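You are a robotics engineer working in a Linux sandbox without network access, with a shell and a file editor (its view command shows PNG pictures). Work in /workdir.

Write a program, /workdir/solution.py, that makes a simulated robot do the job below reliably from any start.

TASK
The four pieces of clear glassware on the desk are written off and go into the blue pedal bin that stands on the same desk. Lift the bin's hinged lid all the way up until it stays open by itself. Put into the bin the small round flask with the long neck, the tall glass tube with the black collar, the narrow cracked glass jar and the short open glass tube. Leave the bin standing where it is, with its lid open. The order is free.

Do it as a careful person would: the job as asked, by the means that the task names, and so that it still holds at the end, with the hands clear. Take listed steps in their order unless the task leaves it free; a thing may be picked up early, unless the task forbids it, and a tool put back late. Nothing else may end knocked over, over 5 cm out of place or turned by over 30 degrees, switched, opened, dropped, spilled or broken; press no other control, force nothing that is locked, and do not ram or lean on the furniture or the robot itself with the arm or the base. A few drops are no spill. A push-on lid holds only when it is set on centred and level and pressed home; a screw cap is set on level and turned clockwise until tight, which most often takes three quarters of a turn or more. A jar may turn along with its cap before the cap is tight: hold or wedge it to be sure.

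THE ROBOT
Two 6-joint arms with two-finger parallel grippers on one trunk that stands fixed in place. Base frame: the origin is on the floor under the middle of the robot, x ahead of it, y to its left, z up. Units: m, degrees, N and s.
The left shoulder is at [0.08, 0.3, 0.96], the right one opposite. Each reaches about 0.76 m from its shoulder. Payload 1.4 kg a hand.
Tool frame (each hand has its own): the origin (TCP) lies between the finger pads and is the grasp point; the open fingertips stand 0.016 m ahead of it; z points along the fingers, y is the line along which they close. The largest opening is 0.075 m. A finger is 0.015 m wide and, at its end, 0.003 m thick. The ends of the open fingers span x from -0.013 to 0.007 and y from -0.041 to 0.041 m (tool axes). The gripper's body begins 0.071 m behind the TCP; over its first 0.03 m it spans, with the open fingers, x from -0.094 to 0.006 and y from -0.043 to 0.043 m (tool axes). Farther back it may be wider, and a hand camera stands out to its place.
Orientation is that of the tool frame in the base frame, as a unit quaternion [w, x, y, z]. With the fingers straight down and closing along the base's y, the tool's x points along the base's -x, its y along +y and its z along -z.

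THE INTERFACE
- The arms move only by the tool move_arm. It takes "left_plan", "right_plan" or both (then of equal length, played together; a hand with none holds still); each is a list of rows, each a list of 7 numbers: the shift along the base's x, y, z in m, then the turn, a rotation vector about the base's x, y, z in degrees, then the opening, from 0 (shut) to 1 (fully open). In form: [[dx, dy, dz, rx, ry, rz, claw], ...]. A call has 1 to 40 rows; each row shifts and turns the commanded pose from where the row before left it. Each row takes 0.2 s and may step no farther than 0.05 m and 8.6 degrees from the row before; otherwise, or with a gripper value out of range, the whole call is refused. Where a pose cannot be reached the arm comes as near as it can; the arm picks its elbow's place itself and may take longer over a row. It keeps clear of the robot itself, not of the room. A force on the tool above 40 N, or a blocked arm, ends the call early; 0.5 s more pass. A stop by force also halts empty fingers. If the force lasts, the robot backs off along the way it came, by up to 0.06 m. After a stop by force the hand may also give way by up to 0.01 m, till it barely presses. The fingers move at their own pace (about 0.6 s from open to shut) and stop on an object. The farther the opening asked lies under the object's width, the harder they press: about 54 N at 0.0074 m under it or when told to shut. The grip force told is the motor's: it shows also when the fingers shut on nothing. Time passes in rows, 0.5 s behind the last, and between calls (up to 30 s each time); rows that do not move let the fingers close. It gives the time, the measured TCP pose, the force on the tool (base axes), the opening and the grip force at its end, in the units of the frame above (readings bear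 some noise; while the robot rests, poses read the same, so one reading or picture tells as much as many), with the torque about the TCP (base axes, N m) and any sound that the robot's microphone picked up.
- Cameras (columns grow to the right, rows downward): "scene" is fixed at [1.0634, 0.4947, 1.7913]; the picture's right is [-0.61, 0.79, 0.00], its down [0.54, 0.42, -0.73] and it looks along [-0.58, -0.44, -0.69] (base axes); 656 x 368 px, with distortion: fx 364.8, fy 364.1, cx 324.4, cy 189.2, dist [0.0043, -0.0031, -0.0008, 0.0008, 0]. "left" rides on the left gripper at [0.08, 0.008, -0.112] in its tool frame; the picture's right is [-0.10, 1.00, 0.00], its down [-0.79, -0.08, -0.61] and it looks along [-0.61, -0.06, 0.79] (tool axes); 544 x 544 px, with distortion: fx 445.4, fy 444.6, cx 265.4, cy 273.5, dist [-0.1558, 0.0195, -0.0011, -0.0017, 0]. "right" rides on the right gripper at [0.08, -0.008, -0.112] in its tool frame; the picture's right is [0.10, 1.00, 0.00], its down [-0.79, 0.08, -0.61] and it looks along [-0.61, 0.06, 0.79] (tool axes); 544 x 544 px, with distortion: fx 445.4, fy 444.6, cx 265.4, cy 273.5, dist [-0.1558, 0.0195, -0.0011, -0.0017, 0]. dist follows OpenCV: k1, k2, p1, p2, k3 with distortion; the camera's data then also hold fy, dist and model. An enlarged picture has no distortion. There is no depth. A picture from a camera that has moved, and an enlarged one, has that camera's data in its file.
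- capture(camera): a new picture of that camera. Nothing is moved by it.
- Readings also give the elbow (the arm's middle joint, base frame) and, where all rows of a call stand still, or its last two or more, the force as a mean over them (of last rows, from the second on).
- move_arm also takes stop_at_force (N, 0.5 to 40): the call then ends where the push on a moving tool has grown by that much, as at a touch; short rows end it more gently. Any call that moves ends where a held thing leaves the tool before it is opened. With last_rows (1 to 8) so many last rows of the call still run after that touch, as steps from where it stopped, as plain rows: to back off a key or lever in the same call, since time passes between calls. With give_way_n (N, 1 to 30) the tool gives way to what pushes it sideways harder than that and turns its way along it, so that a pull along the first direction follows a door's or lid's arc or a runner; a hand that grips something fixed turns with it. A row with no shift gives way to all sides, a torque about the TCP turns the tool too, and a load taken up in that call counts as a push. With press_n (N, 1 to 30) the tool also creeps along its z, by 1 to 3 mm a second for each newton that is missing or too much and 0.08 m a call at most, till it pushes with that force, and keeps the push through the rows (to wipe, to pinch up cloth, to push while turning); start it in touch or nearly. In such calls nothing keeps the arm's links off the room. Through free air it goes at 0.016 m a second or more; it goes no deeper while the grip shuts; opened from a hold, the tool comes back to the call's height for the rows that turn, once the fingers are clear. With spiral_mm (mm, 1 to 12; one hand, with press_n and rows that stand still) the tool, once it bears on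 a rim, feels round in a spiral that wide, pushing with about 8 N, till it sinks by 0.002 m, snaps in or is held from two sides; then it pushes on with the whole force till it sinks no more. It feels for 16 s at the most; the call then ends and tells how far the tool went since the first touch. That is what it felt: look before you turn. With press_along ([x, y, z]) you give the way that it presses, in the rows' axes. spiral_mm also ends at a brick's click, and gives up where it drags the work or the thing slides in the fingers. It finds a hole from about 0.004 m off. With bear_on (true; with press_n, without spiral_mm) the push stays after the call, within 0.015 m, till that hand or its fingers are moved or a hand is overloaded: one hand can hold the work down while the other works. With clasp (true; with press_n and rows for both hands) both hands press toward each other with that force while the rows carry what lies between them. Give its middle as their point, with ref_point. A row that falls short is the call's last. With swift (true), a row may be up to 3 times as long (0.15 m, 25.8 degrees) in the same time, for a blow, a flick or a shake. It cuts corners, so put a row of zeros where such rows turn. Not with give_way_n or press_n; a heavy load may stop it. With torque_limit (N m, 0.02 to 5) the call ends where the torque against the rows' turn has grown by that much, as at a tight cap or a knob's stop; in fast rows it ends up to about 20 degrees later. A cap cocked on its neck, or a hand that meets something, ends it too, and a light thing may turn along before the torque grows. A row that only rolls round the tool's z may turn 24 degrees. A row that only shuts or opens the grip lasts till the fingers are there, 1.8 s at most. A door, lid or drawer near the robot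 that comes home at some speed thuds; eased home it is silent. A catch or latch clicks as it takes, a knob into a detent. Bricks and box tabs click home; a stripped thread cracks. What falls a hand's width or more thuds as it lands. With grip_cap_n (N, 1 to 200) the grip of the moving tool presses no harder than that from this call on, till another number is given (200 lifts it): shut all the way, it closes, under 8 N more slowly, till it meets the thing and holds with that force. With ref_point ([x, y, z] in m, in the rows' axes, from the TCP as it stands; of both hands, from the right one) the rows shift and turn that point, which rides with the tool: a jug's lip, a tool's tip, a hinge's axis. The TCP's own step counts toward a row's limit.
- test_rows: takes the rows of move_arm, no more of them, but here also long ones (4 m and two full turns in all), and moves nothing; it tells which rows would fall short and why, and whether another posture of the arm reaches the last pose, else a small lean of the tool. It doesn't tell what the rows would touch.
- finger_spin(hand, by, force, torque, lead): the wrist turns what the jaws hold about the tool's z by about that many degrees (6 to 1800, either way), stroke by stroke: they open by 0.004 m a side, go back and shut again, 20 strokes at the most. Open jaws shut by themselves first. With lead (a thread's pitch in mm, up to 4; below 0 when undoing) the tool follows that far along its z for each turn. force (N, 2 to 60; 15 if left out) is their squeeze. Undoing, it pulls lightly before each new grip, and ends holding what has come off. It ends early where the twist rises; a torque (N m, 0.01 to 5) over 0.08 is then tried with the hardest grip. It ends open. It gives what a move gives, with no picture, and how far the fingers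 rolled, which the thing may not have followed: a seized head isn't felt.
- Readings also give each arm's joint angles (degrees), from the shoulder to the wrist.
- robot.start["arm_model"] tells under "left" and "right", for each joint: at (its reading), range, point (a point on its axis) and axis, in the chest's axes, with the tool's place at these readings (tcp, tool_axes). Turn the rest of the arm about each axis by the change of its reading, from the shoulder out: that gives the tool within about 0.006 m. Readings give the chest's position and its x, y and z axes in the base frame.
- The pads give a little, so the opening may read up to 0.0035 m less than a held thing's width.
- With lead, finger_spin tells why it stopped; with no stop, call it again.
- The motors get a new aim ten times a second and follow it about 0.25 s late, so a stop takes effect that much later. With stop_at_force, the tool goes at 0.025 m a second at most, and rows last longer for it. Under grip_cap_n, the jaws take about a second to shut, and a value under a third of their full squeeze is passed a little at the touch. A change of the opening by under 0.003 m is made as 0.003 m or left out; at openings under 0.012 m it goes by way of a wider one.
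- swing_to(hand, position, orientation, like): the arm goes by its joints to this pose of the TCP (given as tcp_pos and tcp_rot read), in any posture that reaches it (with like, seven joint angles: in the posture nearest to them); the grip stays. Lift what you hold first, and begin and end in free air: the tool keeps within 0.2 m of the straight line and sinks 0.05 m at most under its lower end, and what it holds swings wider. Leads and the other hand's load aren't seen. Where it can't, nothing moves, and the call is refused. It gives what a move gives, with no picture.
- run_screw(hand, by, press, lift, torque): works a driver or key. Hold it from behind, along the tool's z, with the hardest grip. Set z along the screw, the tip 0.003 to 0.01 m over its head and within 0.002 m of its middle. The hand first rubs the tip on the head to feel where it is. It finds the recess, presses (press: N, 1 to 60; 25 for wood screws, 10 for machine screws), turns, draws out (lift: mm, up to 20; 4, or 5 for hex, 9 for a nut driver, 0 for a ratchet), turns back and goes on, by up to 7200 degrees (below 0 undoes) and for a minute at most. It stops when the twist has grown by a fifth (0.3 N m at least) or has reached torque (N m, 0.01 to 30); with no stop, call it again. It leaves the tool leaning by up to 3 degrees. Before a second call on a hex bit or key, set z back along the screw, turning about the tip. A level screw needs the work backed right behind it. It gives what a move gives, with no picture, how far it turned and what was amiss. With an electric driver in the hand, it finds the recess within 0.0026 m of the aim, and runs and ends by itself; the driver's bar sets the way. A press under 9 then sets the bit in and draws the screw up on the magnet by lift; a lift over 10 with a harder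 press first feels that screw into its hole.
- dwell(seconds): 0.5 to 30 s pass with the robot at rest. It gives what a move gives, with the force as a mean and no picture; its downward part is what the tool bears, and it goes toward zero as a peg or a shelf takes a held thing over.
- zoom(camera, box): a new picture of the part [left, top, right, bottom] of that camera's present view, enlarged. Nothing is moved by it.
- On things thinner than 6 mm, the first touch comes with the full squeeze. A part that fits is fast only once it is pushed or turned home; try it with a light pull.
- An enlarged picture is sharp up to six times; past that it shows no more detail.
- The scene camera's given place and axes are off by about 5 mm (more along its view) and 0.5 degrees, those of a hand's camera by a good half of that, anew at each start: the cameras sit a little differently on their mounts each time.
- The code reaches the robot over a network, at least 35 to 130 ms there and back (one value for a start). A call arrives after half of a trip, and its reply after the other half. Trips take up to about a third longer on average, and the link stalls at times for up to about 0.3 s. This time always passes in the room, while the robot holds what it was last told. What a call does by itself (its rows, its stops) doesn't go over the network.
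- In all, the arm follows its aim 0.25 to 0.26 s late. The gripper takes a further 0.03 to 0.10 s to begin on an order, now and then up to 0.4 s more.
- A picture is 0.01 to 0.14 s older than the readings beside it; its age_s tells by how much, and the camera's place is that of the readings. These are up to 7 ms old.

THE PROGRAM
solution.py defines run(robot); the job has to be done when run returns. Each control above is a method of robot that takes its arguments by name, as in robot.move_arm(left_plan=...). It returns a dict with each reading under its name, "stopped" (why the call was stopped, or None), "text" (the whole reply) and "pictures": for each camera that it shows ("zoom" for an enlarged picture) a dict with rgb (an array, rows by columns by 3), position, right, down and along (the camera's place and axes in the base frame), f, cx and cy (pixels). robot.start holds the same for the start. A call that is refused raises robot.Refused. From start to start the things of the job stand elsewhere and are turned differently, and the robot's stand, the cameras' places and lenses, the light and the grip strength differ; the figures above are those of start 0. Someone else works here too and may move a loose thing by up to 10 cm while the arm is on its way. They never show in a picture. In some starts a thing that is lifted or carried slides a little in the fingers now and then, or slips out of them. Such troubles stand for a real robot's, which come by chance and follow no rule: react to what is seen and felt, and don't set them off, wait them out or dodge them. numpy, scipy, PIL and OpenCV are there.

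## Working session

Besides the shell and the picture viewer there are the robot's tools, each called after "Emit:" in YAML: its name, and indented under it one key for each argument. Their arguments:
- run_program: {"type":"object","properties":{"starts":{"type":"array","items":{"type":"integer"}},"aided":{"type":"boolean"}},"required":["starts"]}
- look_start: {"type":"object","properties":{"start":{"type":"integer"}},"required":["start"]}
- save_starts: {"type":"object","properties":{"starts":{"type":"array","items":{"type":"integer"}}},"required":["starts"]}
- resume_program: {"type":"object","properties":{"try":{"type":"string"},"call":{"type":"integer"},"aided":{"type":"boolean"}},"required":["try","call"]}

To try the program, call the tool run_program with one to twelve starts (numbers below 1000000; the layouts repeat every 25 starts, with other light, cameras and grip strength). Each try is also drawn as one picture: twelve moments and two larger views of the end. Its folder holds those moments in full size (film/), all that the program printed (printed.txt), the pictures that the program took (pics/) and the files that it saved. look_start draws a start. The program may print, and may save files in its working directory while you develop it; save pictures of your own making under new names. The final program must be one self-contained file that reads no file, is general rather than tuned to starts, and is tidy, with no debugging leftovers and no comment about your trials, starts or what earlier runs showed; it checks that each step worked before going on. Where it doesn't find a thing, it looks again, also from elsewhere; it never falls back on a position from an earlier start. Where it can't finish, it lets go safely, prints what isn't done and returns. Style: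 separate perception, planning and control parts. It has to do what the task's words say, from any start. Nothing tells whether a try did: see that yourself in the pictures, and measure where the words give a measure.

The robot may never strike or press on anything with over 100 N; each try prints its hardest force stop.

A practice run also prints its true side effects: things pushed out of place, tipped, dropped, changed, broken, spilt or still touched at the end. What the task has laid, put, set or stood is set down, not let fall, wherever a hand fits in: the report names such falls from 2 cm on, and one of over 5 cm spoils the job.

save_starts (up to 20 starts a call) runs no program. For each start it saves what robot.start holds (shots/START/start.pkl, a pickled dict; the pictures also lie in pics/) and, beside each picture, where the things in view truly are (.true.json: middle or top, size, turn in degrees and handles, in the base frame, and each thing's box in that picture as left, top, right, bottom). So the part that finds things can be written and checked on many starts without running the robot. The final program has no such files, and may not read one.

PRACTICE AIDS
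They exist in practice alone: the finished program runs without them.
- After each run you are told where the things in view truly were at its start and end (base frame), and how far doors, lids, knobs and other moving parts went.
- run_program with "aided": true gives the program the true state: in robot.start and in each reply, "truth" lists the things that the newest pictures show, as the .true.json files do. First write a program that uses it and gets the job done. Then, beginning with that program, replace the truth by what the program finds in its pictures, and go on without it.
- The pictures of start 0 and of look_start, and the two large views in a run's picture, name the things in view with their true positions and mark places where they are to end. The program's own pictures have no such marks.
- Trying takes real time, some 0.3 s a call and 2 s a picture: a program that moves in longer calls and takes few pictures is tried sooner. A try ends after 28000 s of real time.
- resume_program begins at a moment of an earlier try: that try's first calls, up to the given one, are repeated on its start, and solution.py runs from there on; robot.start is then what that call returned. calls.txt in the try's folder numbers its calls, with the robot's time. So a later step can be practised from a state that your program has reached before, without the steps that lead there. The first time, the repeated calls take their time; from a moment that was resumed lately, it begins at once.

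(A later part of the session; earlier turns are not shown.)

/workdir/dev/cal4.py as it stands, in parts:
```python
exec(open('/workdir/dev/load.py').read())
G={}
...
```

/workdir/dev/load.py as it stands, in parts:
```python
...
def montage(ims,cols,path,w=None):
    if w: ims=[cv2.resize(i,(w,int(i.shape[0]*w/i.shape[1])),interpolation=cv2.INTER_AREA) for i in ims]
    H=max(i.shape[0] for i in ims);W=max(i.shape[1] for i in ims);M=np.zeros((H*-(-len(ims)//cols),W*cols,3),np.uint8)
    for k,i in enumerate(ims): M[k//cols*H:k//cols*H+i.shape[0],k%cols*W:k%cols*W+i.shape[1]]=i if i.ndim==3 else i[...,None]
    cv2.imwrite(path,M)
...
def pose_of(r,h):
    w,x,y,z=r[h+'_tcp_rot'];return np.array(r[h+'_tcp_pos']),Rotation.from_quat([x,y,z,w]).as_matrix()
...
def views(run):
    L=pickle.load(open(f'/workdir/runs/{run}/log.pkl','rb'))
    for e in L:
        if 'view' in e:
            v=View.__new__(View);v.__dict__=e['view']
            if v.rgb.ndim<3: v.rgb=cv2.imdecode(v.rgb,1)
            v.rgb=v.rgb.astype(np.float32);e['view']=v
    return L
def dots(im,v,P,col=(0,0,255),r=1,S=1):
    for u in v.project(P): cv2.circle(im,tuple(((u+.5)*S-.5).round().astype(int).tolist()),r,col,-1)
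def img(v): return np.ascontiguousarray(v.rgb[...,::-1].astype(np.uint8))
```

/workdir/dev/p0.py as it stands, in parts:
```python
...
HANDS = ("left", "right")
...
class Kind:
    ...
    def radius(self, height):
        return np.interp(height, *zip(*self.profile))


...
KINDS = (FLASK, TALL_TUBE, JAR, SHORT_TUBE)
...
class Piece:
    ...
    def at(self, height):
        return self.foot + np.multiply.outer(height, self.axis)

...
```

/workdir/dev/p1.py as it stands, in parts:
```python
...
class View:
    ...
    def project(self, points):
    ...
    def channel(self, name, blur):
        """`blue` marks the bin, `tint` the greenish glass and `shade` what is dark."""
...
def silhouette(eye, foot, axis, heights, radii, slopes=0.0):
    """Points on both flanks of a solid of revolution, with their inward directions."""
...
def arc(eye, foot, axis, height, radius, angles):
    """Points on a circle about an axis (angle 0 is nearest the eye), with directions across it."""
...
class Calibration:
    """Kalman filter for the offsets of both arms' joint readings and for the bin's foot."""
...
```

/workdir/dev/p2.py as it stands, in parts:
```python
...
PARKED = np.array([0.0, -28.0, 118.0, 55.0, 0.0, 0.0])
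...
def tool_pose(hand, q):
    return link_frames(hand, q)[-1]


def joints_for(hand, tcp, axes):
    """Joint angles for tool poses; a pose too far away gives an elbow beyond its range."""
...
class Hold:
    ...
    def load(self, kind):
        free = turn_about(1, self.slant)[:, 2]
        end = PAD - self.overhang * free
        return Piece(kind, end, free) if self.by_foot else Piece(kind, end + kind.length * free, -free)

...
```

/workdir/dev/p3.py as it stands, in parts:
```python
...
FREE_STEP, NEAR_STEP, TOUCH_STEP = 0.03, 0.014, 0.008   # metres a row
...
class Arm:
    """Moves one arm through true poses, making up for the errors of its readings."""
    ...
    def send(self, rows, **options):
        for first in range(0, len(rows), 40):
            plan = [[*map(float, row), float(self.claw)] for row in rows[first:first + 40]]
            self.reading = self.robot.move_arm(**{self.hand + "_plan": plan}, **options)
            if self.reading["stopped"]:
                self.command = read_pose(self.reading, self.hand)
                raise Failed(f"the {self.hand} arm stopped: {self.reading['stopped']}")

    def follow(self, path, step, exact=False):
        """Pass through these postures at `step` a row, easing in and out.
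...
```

```bash
cd /workdir; cut -c1-150 runs/017_start0/printed.txt | head -130
```

```text
   watch moved 0 lid 1 head 1 [590, 150] -0.0
   found [('sh', 0.55), ('fl', 0.52), ('cr', 0.51), ('ta', 0.48), ('cr', 0.39), ('sh', 0.3), ('ta', 0.3)] missing []
   bin l blue True (35, 35, 38) [ 0.  -0.1 -0.1 -0.4 -0.1 -0.2] [593, 150, 730]
   bin l blue True (35, 35, 39) [ 0.   0.1 -0.2 -0.4 -0.1 -0. ] [593, 150, 730]
   bin l blue True (29, 29, 36) [ 0.1  0.2 -0.3 -0.3  0.1 -0. ] [592, 150, 730]
   bin r blue True (37, 37, 38) [ 0.1 -0.3 -0.3 -0.9 -0.3 -0.1] [593, 151, 729]
   bin r blue True (35, 35, 39) [ 0.6 -0.  -0.2 -1.5  0.4  0. ] [594, 153, 730]
   bin r blue True (34, 34, 37) [ 0.8  0.1 -0.1 -1.8  0.2  0.1] [595, 154, 730]
LID left call 21 t 88
   bin l blue False (8, 8, 10) [ 0.6  0.2 -0.5 -0.2  0.1 -0.1] [595, 154, 730]
      slide err [0, -1, -15] lead [1, 2, 9]
   bin l blue False (12, 12, 15) [ 0.6  0.2 -0.5 -0.2  0.1 -0.1] [595, 154, 730]
      slide err [0, -1, 2] lead [1, 3, 7]
      slide err [0, -1, 1] lead [1, 4, 6]
   watch moved 0 lid 27 head 1 [590, 150] 25.1
   watch moved 0 lid 93 head 0 [590, 150] 94.0
      slide err [-3, 7, 5] lead [1, -1, -2]
   watch moved 0 lid 93 head 1 [590, 150] 94.0
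   watch moved 0 lid 93 head 0 [590, 150] 94.0
ROUTE short tube left Hold(slant=15.0, overhang=0.02, by_foot=False) None call 39 t 195
   bin l shade True (59, 45, 63) [ 0.8  0.7 -0.3 -0.3  0.2 -0.4] [594, 155, 730]
   bin l shade True (48, 41, 60) [ 0.6  0.6 -0.3 -0.6  0.2 -0.4] [594, 155, 730]
   bin l shade True (52, 50, 55) [ 0.5  0.5 -0.4 -0.5 -0.1 -0.4] [594, 155, 730]
   fit#9 short ok sc 0.63 vis 1.00 moved [2, 4, -4] tilt 0.6 err [3, 7, -4]
   fit#10 short ok sc 0.69 vis 1.00 moved [-1, -3, 1] tilt 0.1 err [2, 4, -3]
      slide err [-1, 0, 2] lead [2, 0, -5]
   fit#11 short ok sc 0.70 vis 1.00 moved [0, 0, 0] tilt 0.3 err [2, 4, -3]
      slide err [0, 0, 0] lead [2, 0, -5]
   fit#12 short ok sc 0.72 vis 1.00 moved [0, 0, 0] tilt 0.1 err [2, 4, -3]
      slide err [-4, -2, -17] lead [4, 0, 14]
   fit#13 short ok sc 0.46 vis 1.00 moved [-1, -1, 2] tilt 1.2 err [3, 4, -3]
   load open 35.1 top [-6, 0, -20] slant 16 side 0
   fit#14 short ok sc 0.46 vis 1.00 moved [1, -3, -2] tilt 2.1 err [10, 4, -4]
   load open 34.9 top [-9, 3, -18] slant 17 side 2
   fit#15 short ok sc 0.40 vis 1.00 moved [6, -2, 4] tilt 7.9 err [15, 7, -3]
   load open 34.9 top [-4, -10, -16] slant 15 side -5
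   LOW short h 16 plan 12 up True gap [62 43 63] [6, 8, 9] q [ -13.   59.   43.   67.  -10. -113.] F [8.9, -1.2, 5.1] err [10, 6, -8]
   watch moved 1 lid 93 head 0 [589, 151] 94.0
ROUTE cracked jar left Hold(slant=45.0, overhang=0.02, by_foot=False) None call 87 t 421
   fit#16 crack ok sc 0.69 vis 1.00 moved [4, 3, -4] tilt 0.6 err [5, 5, -4]
   fit#17 crack ok sc 0.55 vis 0.92 moved [2, -1, 0] tilt 0.5 err [7, 3, -4]
      slide err [-1, 3, 2] lead [3, -1, -1]
   fit#18 crack ok sc 0.48 vis 0.92 moved [-1, -2, 1] tilt 0.1 err [6, 1, -3]
      slide err [0, 1, 0] lead [3, -2, -1]
   fit#19 crack ok sc 0.57 vis 0.92 moved [1, -1, 0] tilt 1.7 err [7, 0, -3]
      slide err [2, 0, 1] lead [1, -1, -3]
   fit#20 crack ok sc 0.38 vis 0.83 moved [-1, 1, -1] tilt 0.7 err [8, 1, -4]
      slide err [1, -1, 0] lead [0, 0, -2]
   fit#21 crack ok sc 0.46 vis 0.92 moved [1, 1, 0] tilt 0.4 err [10, 2, -4]
      slide err [-5, -2, -11] lead [4, 2, 8]
   fit#22 crack NO sc 0.25 vis 0.92 moved [-2, -1, -4] tilt 4.6 err [11, 0, 15]
   load open 32.9 top [-14, 0, -15] slant 44 side 0
   fit#23 crack NO sc 0.25 vis 0.92 moved [2, -4, -2] tilt 1.8 err [-3, -9, 11]
   load open 32.4 top [-14, 0, -15] slant 44 side 0
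   fit#24 crack ok sc 0.29 vis 0.92 moved [1, -3, -4] tilt 3.1 err [-2, -8, 13]
   load open 32.4 top [-11, 0, -9] slant 44 side 3
   LOW crack h 12 plan 5 up True gap [43 62 61] [8, 10, 11] q [-16.  60.  39.  54.  23.  48.] F [3.4, -0.2, 5.3] err [7, -13, 11]
   watch moved 0 lid 93 head 0 [589, 151] 94.0
ROUTE flask left Hold(slant=75.0, overhang=0.02, by_foot=False) None call 132 t 576
   fit#25 flask ok sc 0.47 vis 1.00 moved [6, 4, 0] tilt 0.2 err [8, 5, 0]
   fit#26 flask NO sc 0.18 vis 0.50 moved [7, 1, 2] tilt 0.3 err [15, 5, 1]
Trouble: the left camera has lost the flask
   watch moved 0 lid 93 head 0 [589, 151] 94.0
ROUTE flask left Hold(slant=75.0, overhang=0.02, by_foot=False) None call 139 t 604
   fit#27 flask ok sc 0.45 vis 1.00 moved [0, 0, 0] tilt 0.1 err [8, 5, -1]
   fit#28 flask NO sc 0.17 vis 0.50 moved [-4, -1, -2] tilt 1.4 err [4, 4, -3]
Trouble: the left camera has lost the flask
   watch moved 1 lid 94 head 0 [589, 151] 94.0
ROUTE flask left Hold(slant=75.0, overhang=0.02, by_foot=False) None call 146 t 635
   fit#29 flask ok sc 0.47 vis 1.00 moved [1, 0, -1] tilt 0.1 err [8, 5, -1]
   fit#30 flask NO sc 0.18 vis 0.50 moved [6, 0, 3] tilt 0.3 err [15, 5, 1]
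Trouble: the left camera has lost the flask
   watch moved 1 lid 94 head 0 [589, 151] 94.0
ROUTE flask left Hold(slant=75.0, overhang=0.02, by_foot=False) None call 153 t 664
   fit#31 flask ok sc 0.46 vis 1.00 moved [-3, -4, 1] tilt 0.2 err [6, 1, -1]
   fit#32 flask NO sc 0.17 vis 0.50 moved [9, 3, 2] tilt 0.2 err [15, 5, 2]
Trouble: the left camera has lost the flask
   watch moved 1 lid 94 head 0 [589, 151] 94.0
ROUTE flask left Hold(slant=75.0, overhang=0.02, by_foot=False) None call 160 t 694
   fit#33 flask ok sc 0.47 vis 1.00 moved [3, 4, 0] tilt 0.1 err [8, 5, -1]
   fit#34 flask NO sc 0.17 vis 0.50 moved [-6, -1, -2] tilt 1.5 err [3, 4, -2]
Trouble: the left camera has lost the flask
   watch moved 1 lid 94 head 0 [589, 151] 94.0
ROUTE flask left Hold(slant=75.0, overhang=0.02, by_foot=False) None call 167 t 725
   fit#35 flask ok sc 0.48 vis 1.00 moved [-1, 0, 0] tilt 0.1 err [8, 5, -1]
   fit#36 flask NO sc 0.17 vis 0.50 moved [-5, -1, -1] tilt 1.4 err [3, 4, -2]
Trouble: the left camera has lost the flask
   watch moved 0 lid 94 head 0 [589, 151] 94.0
ROUTE flask left Hold(slant=75.0, overhang=0.02, by_foot=False) None call 174 t 755
   fit#37 flask ok sc 0.46 vis 1.00 moved [0, 0, 0] tilt 0.1 err [8, 5, -1]
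   fit#38 flask NO sc 0.18 vis 0.42 moved [1, -1, -8] tilt 0.2 err [9, 4, -9]
Trouble: the left camera has lost the flask
   watch moved 0 lid 94 head 0 [589, 151] 94.0
ROUTE flask left Hold(slant=75.0, overhang=0.02, by_foot=False) None call 181 t 786
   fit#39 flask ok sc 0.49 vis 1.00 moved [0, 0, 0] tilt 0.1 err [8, 5, -1]
   fit#40 flask NO sc 0.17 vis 0.50 moved [-5, -1, -1] tilt 1.3 err [3, 4, -2]
Trouble: the left camera has lost the flask
   watch moved 1 lid 94 head 0 [589, 151] 94.0
ROUTE flask left Hold(slant=75.0, overhang=0.02, by_foot=False) None call 188 t 817
   fit#41 flask ok sc 0.49 vis 1.00 moved [0, -1, 0] tilt 0.0 err [8, 4, -1]
   fit#42 flask NO sc 0.18 vis 0.50 moved [9, 1, 2] tilt 0.2 err [17, 5, 2]
Trouble: the left camera has lost the flask
   watch moved 0 lid 94 head 0 [589, 151] 94.0
ROUTE flask left Hold(slant=75.0, overhang=0.02, by_foot=False) None call 195 t 847
   fit#43 flask ok sc 0.55 vis 1.00 moved [0, 1, 0] tilt 0.2 err [8, 5, 0]
   fit#44 flask NO sc 0.18 vis 0.50 moved [-6, -3, -2] tilt 1.5 err [2, 2, -2]
Trouble: the left camera has lost the flask
   watch moved 0 lid 93 head 0 [589, 151] 94.0
ROUTE flask left Hold(slant=75.0, overhang=0.02, by_foot=False) None call 202 t 879
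   fit#45 flask ok sc 0.47 vis 1.00 moved [-1, 0, 0] tilt 0.2 err [7, 5, 0]
   fit#46 flask ok sc 0.17 vis 0.50 moved [-5, -1, -2] tilt 1.4 err [2, 3, -3]
      slide err [-2, 2, -2] lead [1, 1, -8]
   fit#47 flask ok sc 0.29 vis 0.58 moved [-1, -1, 2] tilt 1.2 err [18, 5, 4]
      slide err [1, 0, 3] lead [0, 1, -12]
   fit#48 flask ok sc 0.36 vis 0.58 moved [-3, 1, 0] tilt 0.8 err [15, 6, 4]
      slide err [0, 0, -4] lead [0, 1, -7]
   fit#49 flask ok sc 0.38 vis 0.58 moved [-2, 0, 1] tilt 0.9 err [13, 6, 5]
      slide err [-1, 0, -15] lead [1, 1, 7]
   fit#50 flask ok sc 0.37 vis 0.67 moved [-1, 0, 1] tilt 1.0 err [13, 5, 6]
      slide err [1, 0, 23] lead [-1, 2, -16]
   fit#51 flask ok sc 0.27 vis 0.50 moved [-3, -1, 3] tilt 0.3 err [10, 4, 10]
      slide err [-2, 3, -20] lead [1, -1, 5]
      slide err [-5, 6, -23] lead [2, -3, 19]
   fit#52 flask NO sc 0.18 vis 0.67 moved [3, -1, -7] tilt 6.3 err [15, 6, 11]
   load open 15.2 top [-39, 2, -11] slant 74 side 1
   fit#53 flask NO sc 0.21 vis 0.67 moved [3, 2, -8] tilt 5.3 err [5, -5, 0]
   load open 15.2 top [-39, 2, -11] slant 74 side 1
   fit#54 flask NO sc 0.13 vis 0.75 moved [-4, -1, 3] tilt 1.5 err [-3, -7, 11]
   load open 15.2 top [-39, 2, -11] slant 74 side 1
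   LOW flask h 110 plan 11 up True gap [52 23 51] [11, 14, 19] q [-14.  56.  32.  57.  35.  57.] F [-8.7, 0.9, -1.4] err [8, -6, 11]
```

```bash
cd /workdir; cat > dev/t.py <<'E'
exec(open('/workdir/dev/load.py').read())
L=views('017_start0');K={k.name:k for k in KINDS};ims=[]
def draw(v,p,im,col):
    h=np.linspace(0,1,16)*p.kind.length;dots(im,v,silhouette(v.place,p.foot,p.axis,h,p.kind.radius(h))[0],col)
    for r in p.kind.rims: dots(im,v,arc(v.place,p.foot,p.axis,*r,np.linspace(0,6.28,16))[0],col)
for i in map(int,sys.argv[1:]):
    e=L[i];v=e['view'];im=img(v);draw(v,Piece(K[e['guess'][0]],*e['fit']),im,(0,0,255));cv2.putText(im,'%d %.2f'%(i,e['score']),(5,30),0,1,(0,255,255),2);ims.append(im[:420])
montage(ims,4,'/workdir/m.png',440)
E
cp dev/t.py dev/show.py; python3 dev/t.py 25 26 48 52 15 20 22 54
cat > dev/x2.py <<'E'

import pickle
def run(robot):
    cal=Calibration();arm=Arm(robot,'left',cal);D=[]
    def log(tag): D.append((tag,joints_for('left',*arm.command),arm.read_joints,arm.reading['left_force']))
    def go(q,n=2):
        p,a=tool_pose('left',q);d=np.hstack([p-arm.command[0],Rotation.from_matrix(a@arm.command[1].T).as_rotvec(degrees=True)]);arm.command=p,a;arm.send(np.tile(d/n,(n,1)))
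    arm.follow(np.linspace(arm.joints,PARKED,30),FREE_STEP)
    rng=np.random.default_rng(1)
    for k,q0 in enumerate(np.array([[10,-10,100,40,0,0],[15,25,45,50,20,-50],[15,20,35,75,-10,-100]],float)):
        arm.follow(np.linspace(arm.joints,q0,30),FREE_STEP);log((k,'go'));s=np.array([1,1,-1,1,1,1.])
        for o in list(np.arange(.5,3.1,.5))+list(np.arange(2.5,-3.1,-.5))+list(np.arange(-2.5,.1,.5)): go(q0+o*s);log((k,'tri'))
        arm.send(np.zeros((10,6)));log((k,'wait'))
        for i in range(14): go(q0+rng.normal(0,1.8,6),5);log((k,'rnd'))
    arm.follow(np.linspace(arm.joints,PARKED,30),FREE_STEP)
    pickle.dump(D,open('fr.pkl','wb'))
E
cat dev/p0.py dev/p1.py dev/p1b.py dev/p2.py dev/p3.py dev/x2.py > solution.py
```

```text
(no output)
```

Emit:
run_program:
  starts: [2,3]
  aided: true

```text
start 2: the program ran to its end; ended at 162 s after 122 calls; force stops 0; side effects: glass bin lid was not taken as far as it goes; picture: runs/018_start2/film.png
truly, at the start (base frame, m): broken glass bin lid middle [0.59, -0.251, 1.093], turned to -0.0 degrees (shut 0.0, open 94.0); cracked jar middle [0.55, 0.089, 0.792], turned 123.0 degrees; broken glass bin middle [0.59, -0.25, 0.902], turned 0.0 degrees; volumetric flask middle [0.614, -0.531, 0.81], turned 114.0 degrees; corrosion tube middle [0.677, -0.059, 0.785], turned -84.0 degrees; viscometer tube middle [0.539, -0.567, 0.815], turned 90.0 degrees; broken glass bin pedal middle [0.59, -0.4, 0.769], turned to -0.0 degrees (shut 0.0, open 6.0)
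truly, at the end (base frame, m): broken glass bin lid middle [0.59, -0.251, 1.093], turned to -0.0 degrees (shut 0.0, open 94.0); cracked jar middle [0.55, 0.089, 0.792], turned 123.0 degrees; broken glass bin middle [0.59, -0.25, 0.902], turned 0.0 degrees; volumetric flask middle [0.614, -0.531, 0.81], turned 114.0 degrees; corrosion tube middle [0.677, -0.059, 0.785], turned -84.0 degrees; viscometer tube middle [0.539, -0.567, 0.815], turned 90.0 degrees; broken glass bin pedal middle [0.59, -0.4, 0.769], turned to -0.0 degrees (shut 0.0, open 6.0)
truly, parts that move: broken glass bin lid turns from 0 (shut) to 94 (open) degrees: -0 at the start, -0 to -0 on the way, -0 at the end; broken glass bin pedal turns from 0 (shut) to 6 (open) degrees: -0 at the start, -0 to -0 on the way, -0 at the end

start 3: the program ran to its end; ended at 167 s after 122 calls; force stops 0; side effects: glass bin lid was not taken as far as it goes; picture: runs/018_start3/film.png
truly, at the start (base frame, m): broken glass bin lid middle [0.59, -0.001, 1.093], turned to -0.0 degrees (shut 0.0, open 94.0); cracked jar middle [0.5, 0.214, 0.792], turned -137.0 degrees; broken glass bin middle [0.59, 0.0, 0.902], turned 0.0 degrees; volumetric flask middle [0.503, -0.203, 0.81], turned 109.0 degrees; corrosion tube middle [0.74, 0.316, 0.785], turned 114.0 degrees; viscometer tube middle [0.571, -0.352, 0.815], turned -51.0 degrees; broken glass bin pedal middle [0.59, -0.15, 0.769], turned to -0.0 degrees (shut 0.0, open 6.0)
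truly, at the end (base frame, m): broken glass bin lid middle [0.59, -0.001, 1.093], turned to -0.0 degrees (shut 0.0, open 94.0); cracked jar middle [0.5, 0.214, 0.792], turned -137.0 degrees; broken glass bin middle [0.59, 0.0, 0.902], turned 0.0 degrees; volumetric flask middle [0.503, -0.203, 0.81], turned 109.0 degrees; corrosion tube middle [0.74, 0.316, 0.785], turned 114.0 degrees; viscometer tube middle [0.571, -0.352, 0.815], turned -51.0 degrees; broken glass bin pedal middle [0.59, -0.15, 0.769], turned to -0.0 degrees (shut 0.0, open 6.0)
truly, parts that move: broken glass bin lid turns from 0 (shut) to 94 (open) degrees: -0 at the start, -0 to -0 on the way, -0 at the end; broken glass bin pedal turns from 0 (shut) to 6 (open) degrees: -0 at the start, -0 to -0 on the way, -0 at the end
```

View /workdir/m.png

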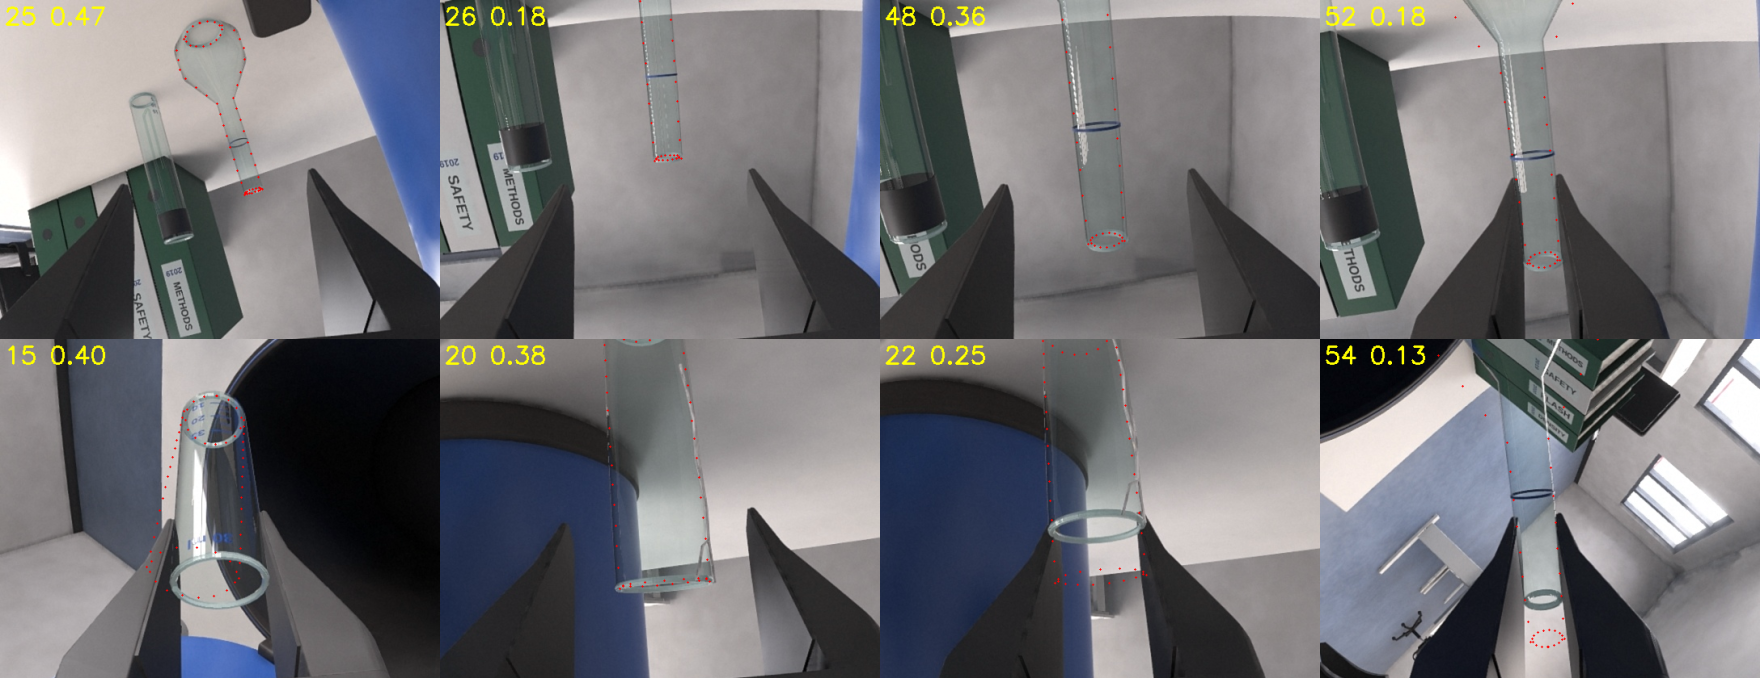

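```bash
cd /workdir; python3 dev/show.py 21 22 23 24 52 53 55 57; cat > dev/t.py <<'E'
exec(open('/workdir/dev/load.py').read())
np.set_printoptions(precision=2,suppress=True,linewidth=200)
for s in (2,3):
    D=pickle.load(open(f'runs/018_start{s}/fr.pkl','rb'))
    for k in (1,2) if s==2 else (0,1):
        E=[e for e in D if e[0][0]==k];lag=np.array([e[1]-e[2] for e in E]);print(s,k)
        for j in range(6): print('  j%d'%j,lag[:26,j])
E
python3 dev/t.py
```

```text
2 1
  j0 [ 0.32  0.41  0.36  0.35  0.41  0.34  0.33  0.05 -0.19  0.07 -0.13 -0.09 -0.21 -0.24 -0.03 -0.24 -0.02 -0.24 -0.09  0.19  0.31  0.42  0.4   0.25  0.41  0.28]
  j1 [ 1.1   0.9   1.17  0.91  0.18  0.75  1.14  0.4  -0.06 -0.15 -0.35  0.03 -0.46 -0.52 -0.85 -0.48 -0.51 -0.52 -0.48  0.11  0.43  0.87  0.91  0.86  0.89  0.94]
  j2 [-1.67 -1.28 -1.49 -1.51 -0.21 -1.81 -1.97 -0.38 -0.18 -0.78 -0.62 -1.48 -0.31 -0.67  0.08 -0.34 -0.58 -0.37 -0.37 -1.21 -0.7  -1.45 -1.05 -1.37 -1.03 -1.37]
  j3 [ 1.21  0.9   1.22  1.13  0.38  1.1   1.    0.05  0.06  0.55  0.47  0.92  0.08  0.35 -0.27  0.05  0.14  0.11 -0.13  0.47  0.37  0.97  0.5   0.82  0.77  0.97]
  j4 [ 0.47  0.76  0.61  0.45  0.36  0.37  0.48 -0.01 -0.01  0.4   0.1   0.09 -0.32 -0.14  0.16 -0.15  0.14 -0.32  0.08  0.46  0.28  0.54  0.54  0.24  0.74  0.37]
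  j5 [-0.12  0.37  0.27  0.37  0.19  0.31  0.32 -0.17 -0.34 -0.16 -0.44 -0.22 -0.49 -0.36 -0.19 -0.47 -0.16 -0.32 -0.29  0.27  0.31  0.64  0.26  0.17  0.53  0.3 ]
2 2
  j0 [ 0.27  0.27  0.29  0.36  0.21  0.43  0.32  0.22 -0.24 -0.32 -0.16 -0.02 -0.16 -0.07  0.03 -0.42 -0.19 -0.4  -0.08  0.17  0.36  0.23  0.3   0.37  0.49  0.47]
  j1 [ 0.28  1.    0.89  1.14  0.81  0.77  1.01 -0.29 -0.03 -0.34 -0.52 -0.04 -0.44 -0.18  0.31 -0.28  0.   -0.36 -0.38 -0.07  0.36  0.86  0.8   0.68  1.21  1.28]
  j2 [-1.58 -2.18 -1.2  -1.66 -1.11 -1.43 -1.78  0.39 -0.74  0.76  0.44 -0.73 -0.21  0.05 -0.87  0.14 -0.94 -0.2   0.62  0.31 -0.53 -1.2  -1.04 -1.02 -1.94 -2.08]
  j3 [ 1.2   1.38  0.87  1.03  0.71  0.73  0.94 -0.45  0.   -0.54 -0.57  0.4  -0.07 -0.07  0.43 -0.24  0.5  -0.12 -0.53 -0.46  0.25  0.75  0.51  0.51  1.21  1.29]
  j4 [-0.09  0.29  0.4   0.53  0.11  0.54  0.28  0.22 -0.18 -0.39 -0.16  0.07 -0.19 -0.23  0.09 -0.62 -0.25 -0.38 -0.14  0.29  0.27  0.26  0.23  0.4   0.55  0.54]
  j5 [-0.36  0.17  0.33  0.2   0.26  0.38  0.32  0.02 -0.09 -0.44 -0.15 -0.22 -0.56 -0.42 -0.   -0.44 -0.25 -0.27 -0.01  0.47  0.43  0.34  0.2   0.06  0.61  0.59]
3 0
  j0 [ 0.22  0.06  0.    0.31  0.31  0.33  0.36 -0.02 -0.02 -0.35 -0.06 -0.13 -0.28 -0.24 -0.35 -0.12 -0.24 -0.42 -0.34 -0.08  0.05  0.15  0.43  0.18  0.2   0.26]
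  j1 [ 0.32  0.32  0.32  0.76  0.72  0.61  0.59  0.04 -0.32 -0.41 -0.28 -0.51 -0.72 -0.3  -0.55 -0.38 -0.62 -0.75 -0.57 -0.09  0.17  0.65  0.64  0.66  0.4   0.31]
  j2 [-0.35 -0.51 -0.49 -0.97 -0.94 -0.75 -0.96 -0.26  0.08  0.34 -0.02  0.34  0.54  0.25  0.42  0.22  0.5   0.81  0.59  0.06 -0.14 -0.61 -0.94 -0.9  -0.6  -0.44]
  j3 [-0.64  0.01  0.03  0.56  0.66  0.55  0.92  0.1  -0.2  -0.52 -0.22 -0.46 -0.61 -0.31 -0.39 -0.33 -0.48 -0.82 -0.51 -0.11 -0.    0.44  0.71  0.75  0.46  0.29]
  j4 [-0.13 -0.09  0.03  0.38  0.44  0.43  0.53 -0.03  0.07 -0.49  0.08 -0.13 -0.26 -0.24 -0.47 -0.01 -0.08 -0.59 -0.39 -0.09  0.03  0.11  0.47  0.14  0.11  0.32]
  j5 [-0.13  0.04  0.15  0.52  0.44  0.41  0.36 -0.14 -0.02 -0.43 -0.33 -0.26 -0.2  -0.22 -0.2  -0.41 -0.34 -0.63 -0.23  0.11  0.17  0.47  0.3   0.04  0.03  0.13]
3 1
  j0 [ 0.31  0.41  0.33  0.36  0.37  0.44  0.31 -0.09  0.   -0.03 -0.17 -0.27 -0.32 -0.1  -0.23 -0.17 -0.22 -0.   -0.02  0.19  0.36  0.28  0.37  0.5   0.4   0.35]
  j1 [ 0.43  0.49  0.83  0.2   0.52  0.8   0.92  0.42 -0.16 -0.51 -0.58 -0.82 -1.09 -0.55 -0.51 -0.67 -0.6  -0.57 -0.28  0.2   0.59  0.52  0.94  1.02  0.34  0.38]
  j2 [-0.2  -0.22 -0.61  0.38 -0.14 -1.32 -1.16 -0.35  0.4  -0.66  0.03  0.67  0.78 -0.45 -0.32 -0.14 -0.25 -0.23 -0.97 -0.71 -0.93 -0.69 -1.04 -1.23  0.1  -0.02]
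  j3 [ 0.28  0.16  0.56 -0.21 -0.05  0.65  0.49  0.03 -0.54 -0.03 -0.12 -0.47 -0.72 -0.02  0.13 -0.18 -0.16 -0.35  0.21  0.03  0.2   0.16  0.61  0.76  0.04  0.15]
  j4 [ 0.4   0.6   0.6   0.68  0.66  0.81  0.44 -0.1   0.27 -0.05 -0.36 -0.41 -0.31 -0.04 -0.21 -0.06 -0.28  0.    0.12  0.57  0.39  0.2   0.38  0.71  0.65  0.52]
  j5 [-0.48 -0.15  0.33  0.27  0.21  0.49  0.52  0.05 -0.21 -0.44 -0.14 -0.43 -0.51 -0.2  -0.27 -0.26 -0.36 -0.37 -0.03  0.11  0.36  0.38  0.66  0.38  0.24  0.27]
```

View /workdir/m.png

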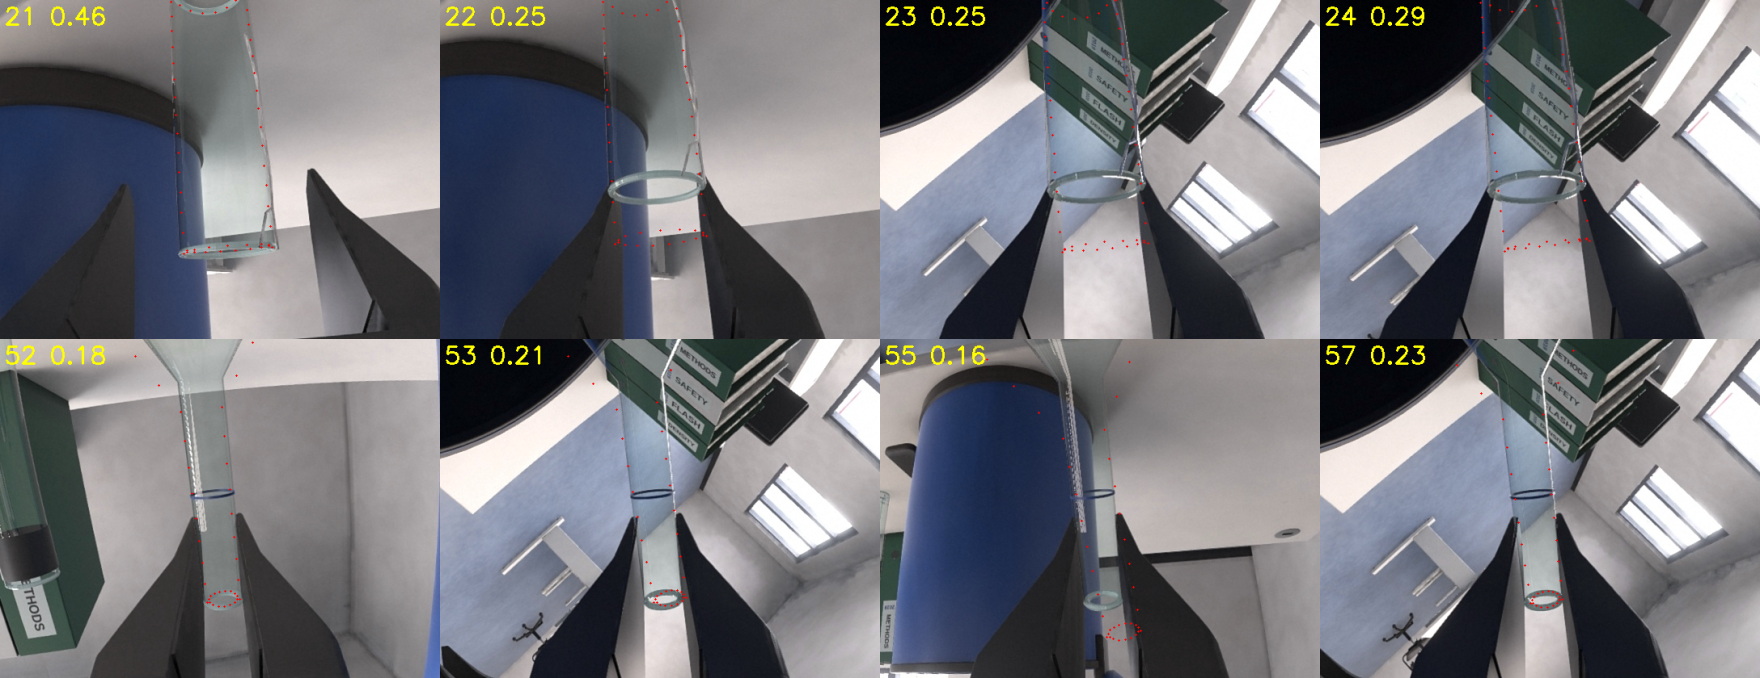

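```bash
cd /workdir; cat > dev/t.py <<'E'
exec(open('/workdir/dev/load.py').read())
from scipy.optimize import least_squares
np.set_printoptions(precision=2,suppress=True,linewidth=200)
for s in (2,3):
    D=pickle.load(open(f'runs/018_start{s}/fr.pkl','rb'))
    for k in (0,1,2):
        E=[e for e in D if e[0][0]==k];C=np.array([e[1] for e in E]);Q=np.array([e[2] for e in E]);T=np.array([e[0][1]=='tri' for e in E])[1:]
        pred=lambda p:np.clip(Q[:-1],C[1:]-p[6:]-p[:6],C[1:]-p[6:]+p[:6])
        p=least_squares(lambda p:(pred(p)-Q[1:]).ravel(),np.r_[np.full(6,.4),np.zeros(6)]).x
        e=(tool_pose('left',pred(p))[0]-tool_pose('left',Q[1:])[0])*1e3;e0=(tool_pose('left',C[1:])[0]-tool_pose('left',Q[1:])[0])*1e3
        print(s,k,'band',p[:6],'bias',p[6:],'res tri',e[T].std(0),'rnd',e[~T].std(0),'plain',e0.std(0),e0.mean(0))
        r=(Q[1:]-pred(p))*np.sign(np.diff(C,axis=0));print('     overshoot tri',r[T].mean(0),'rnd',r[~T].mean(0),'sd',r.std(0))
E
python3 dev/t.py; grep -c . runs/017_start0/calls.txt; awk '{print $2,$3}' runs/017_start0/calls.txt | head -3; head -5 runs/017_start0/calls.txt | cut -c1-150
```

```text
2 0 band [0.25 0.46 0.49 0.51 0.27 0.24] bias [ 0.02  0.05 -0.3   0.24  0.02 -0.01] res tri [0.5  0.45 0.83] rnd [0.58 0.73 1.5 ] plain [1.36 1.32 1.82] [0.21 0.1  0.89]
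     overshoot tri [-0.01  0.01 -0.04 -0.   -0.01 -0.02] rnd [ 0.01 -0.05  0.06  0.04  0.01  0.05] sd [0.1  0.18 0.22 0.19 0.18 0.14]
2 1 band [0.24 0.6  0.23 0.31 0.22 0.33] bias [ 0.1   0.26 -0.79  0.49  0.21  0.02] res tri [0.61 0.6  1.72] rnd [1.19 0.62 2.35] plain [1.79 2.05 3.94] [-0.33  0.47  1.82]
     overshoot tri [ 0.01 -0.05 -0.2  -0.04 -0.02  0.  ] rnd [-0.    0.    0.08 -0.04 -0.   -0.  ] sd [0.09 0.24 0.49 0.31 0.18 0.13]
2 2 band [0.2  0.48 0.32 0.43 0.26 0.31] bias [ 0.15  0.41 -0.84  0.41  0.16  0.05] res tri [0.65 0.71 1.86] rnd [1.07 0.67 3.08] plain [1.04 1.49 2.67] [0.18 0.56 0.88]
     overshoot tri [-0.03 -0.1  -0.33 -0.06 -0.01  0.03] rnd [ 0.05  0.2   0.47 -0.03  0.05 -0.01] sd [0.15 0.34 0.76 0.39 0.19 0.15]
3 0 band [0.21 0.47 0.52 0.5  0.26 0.26] bias [ 0.    0.09 -0.24  0.09  0.01 -0.03] res tri [0.52 0.55 0.48] rnd [0.62 0.65 0.95] plain [1.31 1.17 1.79] [0.52 0.07 0.78]
     overshoot tri [ 0.   -0.04 -0.05 -0.02  0.04 -0.02] rnd [ 0.03  0.08  0.15  0.08 -0.06  0.05] sd [0.13 0.17 0.25 0.23 0.19 0.15]
3 1 band [0.23 0.59 0.16 0.14 0.31 0.36] bias [ 0.12  0.08 -0.45  0.09  0.22  0.02] res tri [0.39 0.67 1.63] rnd [1.17 1.01 2.53] plain [1.68 1.9  4.54] [0.06 0.74 1.53]
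     overshoot tri [-0.02 -0.04 -0.12 -0.1  -0.03  0.03] rnd [ 0.02  0.07  0.19  0.14  0.04 -0.05] sd [0.11 0.27 0.53 0.32 0.17 0.15]
3 2 band [0.22 0.32 0.34 0.32 0.27 0.31] bias [ 0.22  0.1  -0.39  0.05  0.17  0.11] res tri [0.83 0.69 1.72] rnd [1.31 0.7  2.46] plain [1.39 1.46 2.35] [-0.05  1.03  1.27]
     overshoot tri [-0.03 -0.03 -0.12 -0.03  0.02 -0.  ] rnd [ 0.06  0.05  0.1  -0.02 -0.05  0.  ] sd [0.12 0.39 0.8  0.48 0.19 0.17]
271
2.6 s
5.0 s
5.1 s
1 2.6 s move_arm
2 5.0 s move_arm
3 5.1 s capture
4 5.5 s zoom
5 6.7 s zoom
```

```bash
cd /workdir; cat > dev/t.py <<'E'
exec(open('/workdir/dev/load.py').read())
D=load('015_start1');n=0
for e in D['log']:
    if e['cam'] in HANDS and n%4==0:
        h=e['cam'];print(h,e['reading'][h+'_joint angles'],joints_for(h,*pose_of(e['reading'],h)).round(1))
    n+=1
E
python3 dev/t.py | head -8
```

```text
left [-22.3, -6.1, 0.0, 151.3, -39.1, 25.1, -103.0] [ 22.3  -6.1 151.3 -39.1  64.9 103.1]
left [13.4, -42.8, 0.0, 134.2, 21.2, 80.8, -10.6] [-13.5 -42.9 134.3  21.1   9.1  10.6]
right [19.4, 13.5, 0.0, 47.3, 75.2, 67.1, -25.6] [ 19.4  13.6  47.1  75.3 -23.  -25.6]
right [71.6, 15.7, 0.0, 68.0, 59.8, 145.4, -3.1] [71.5 15.6 68.2 59.6 55.3 -3.1]
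right [13.8, -20.2, 0.0, 116.8, 48.2, 90.1, 0.2] [ 13.7 -20.2 116.8  48.2   0.1   0.1]
```

```bash
cd /workdir; cat > dev/t.py <<'E'
exec(open('/workdir/dev/load.py').read())
L=views('017_start0');K={k.name:k for k in KINDS};ims=[]
for i in (26,48,50,21,12,53):
    e=L[i];v=e['view'];p=Piece(K[e['guess'][0]],*e['fit']);u=v.project(p.at(p.kind.length-0.02)).astype(int);R=75;x0,y0=max(u[0]-R,0),max(u[1]-R,0);sl=np.s_[y0:y0+2*R,x0:x0+2*R]
    t=np.nan_to_num(v.channel('tint',1.5))[sl];t=np.clip(100+(t-np.median(t))*1500,0,255).astype(np.uint8)
    ims.append(np.vstack([cv2.resize(img(v)[sl],None,fx=2,fy=2),cv2.resize(np.dstack([t]*3),None,fx=2,fy=2)]))
montage(ims,6,'/workdir/m.png')
E
python3 dev/t.py
```

```text
(no output)
```

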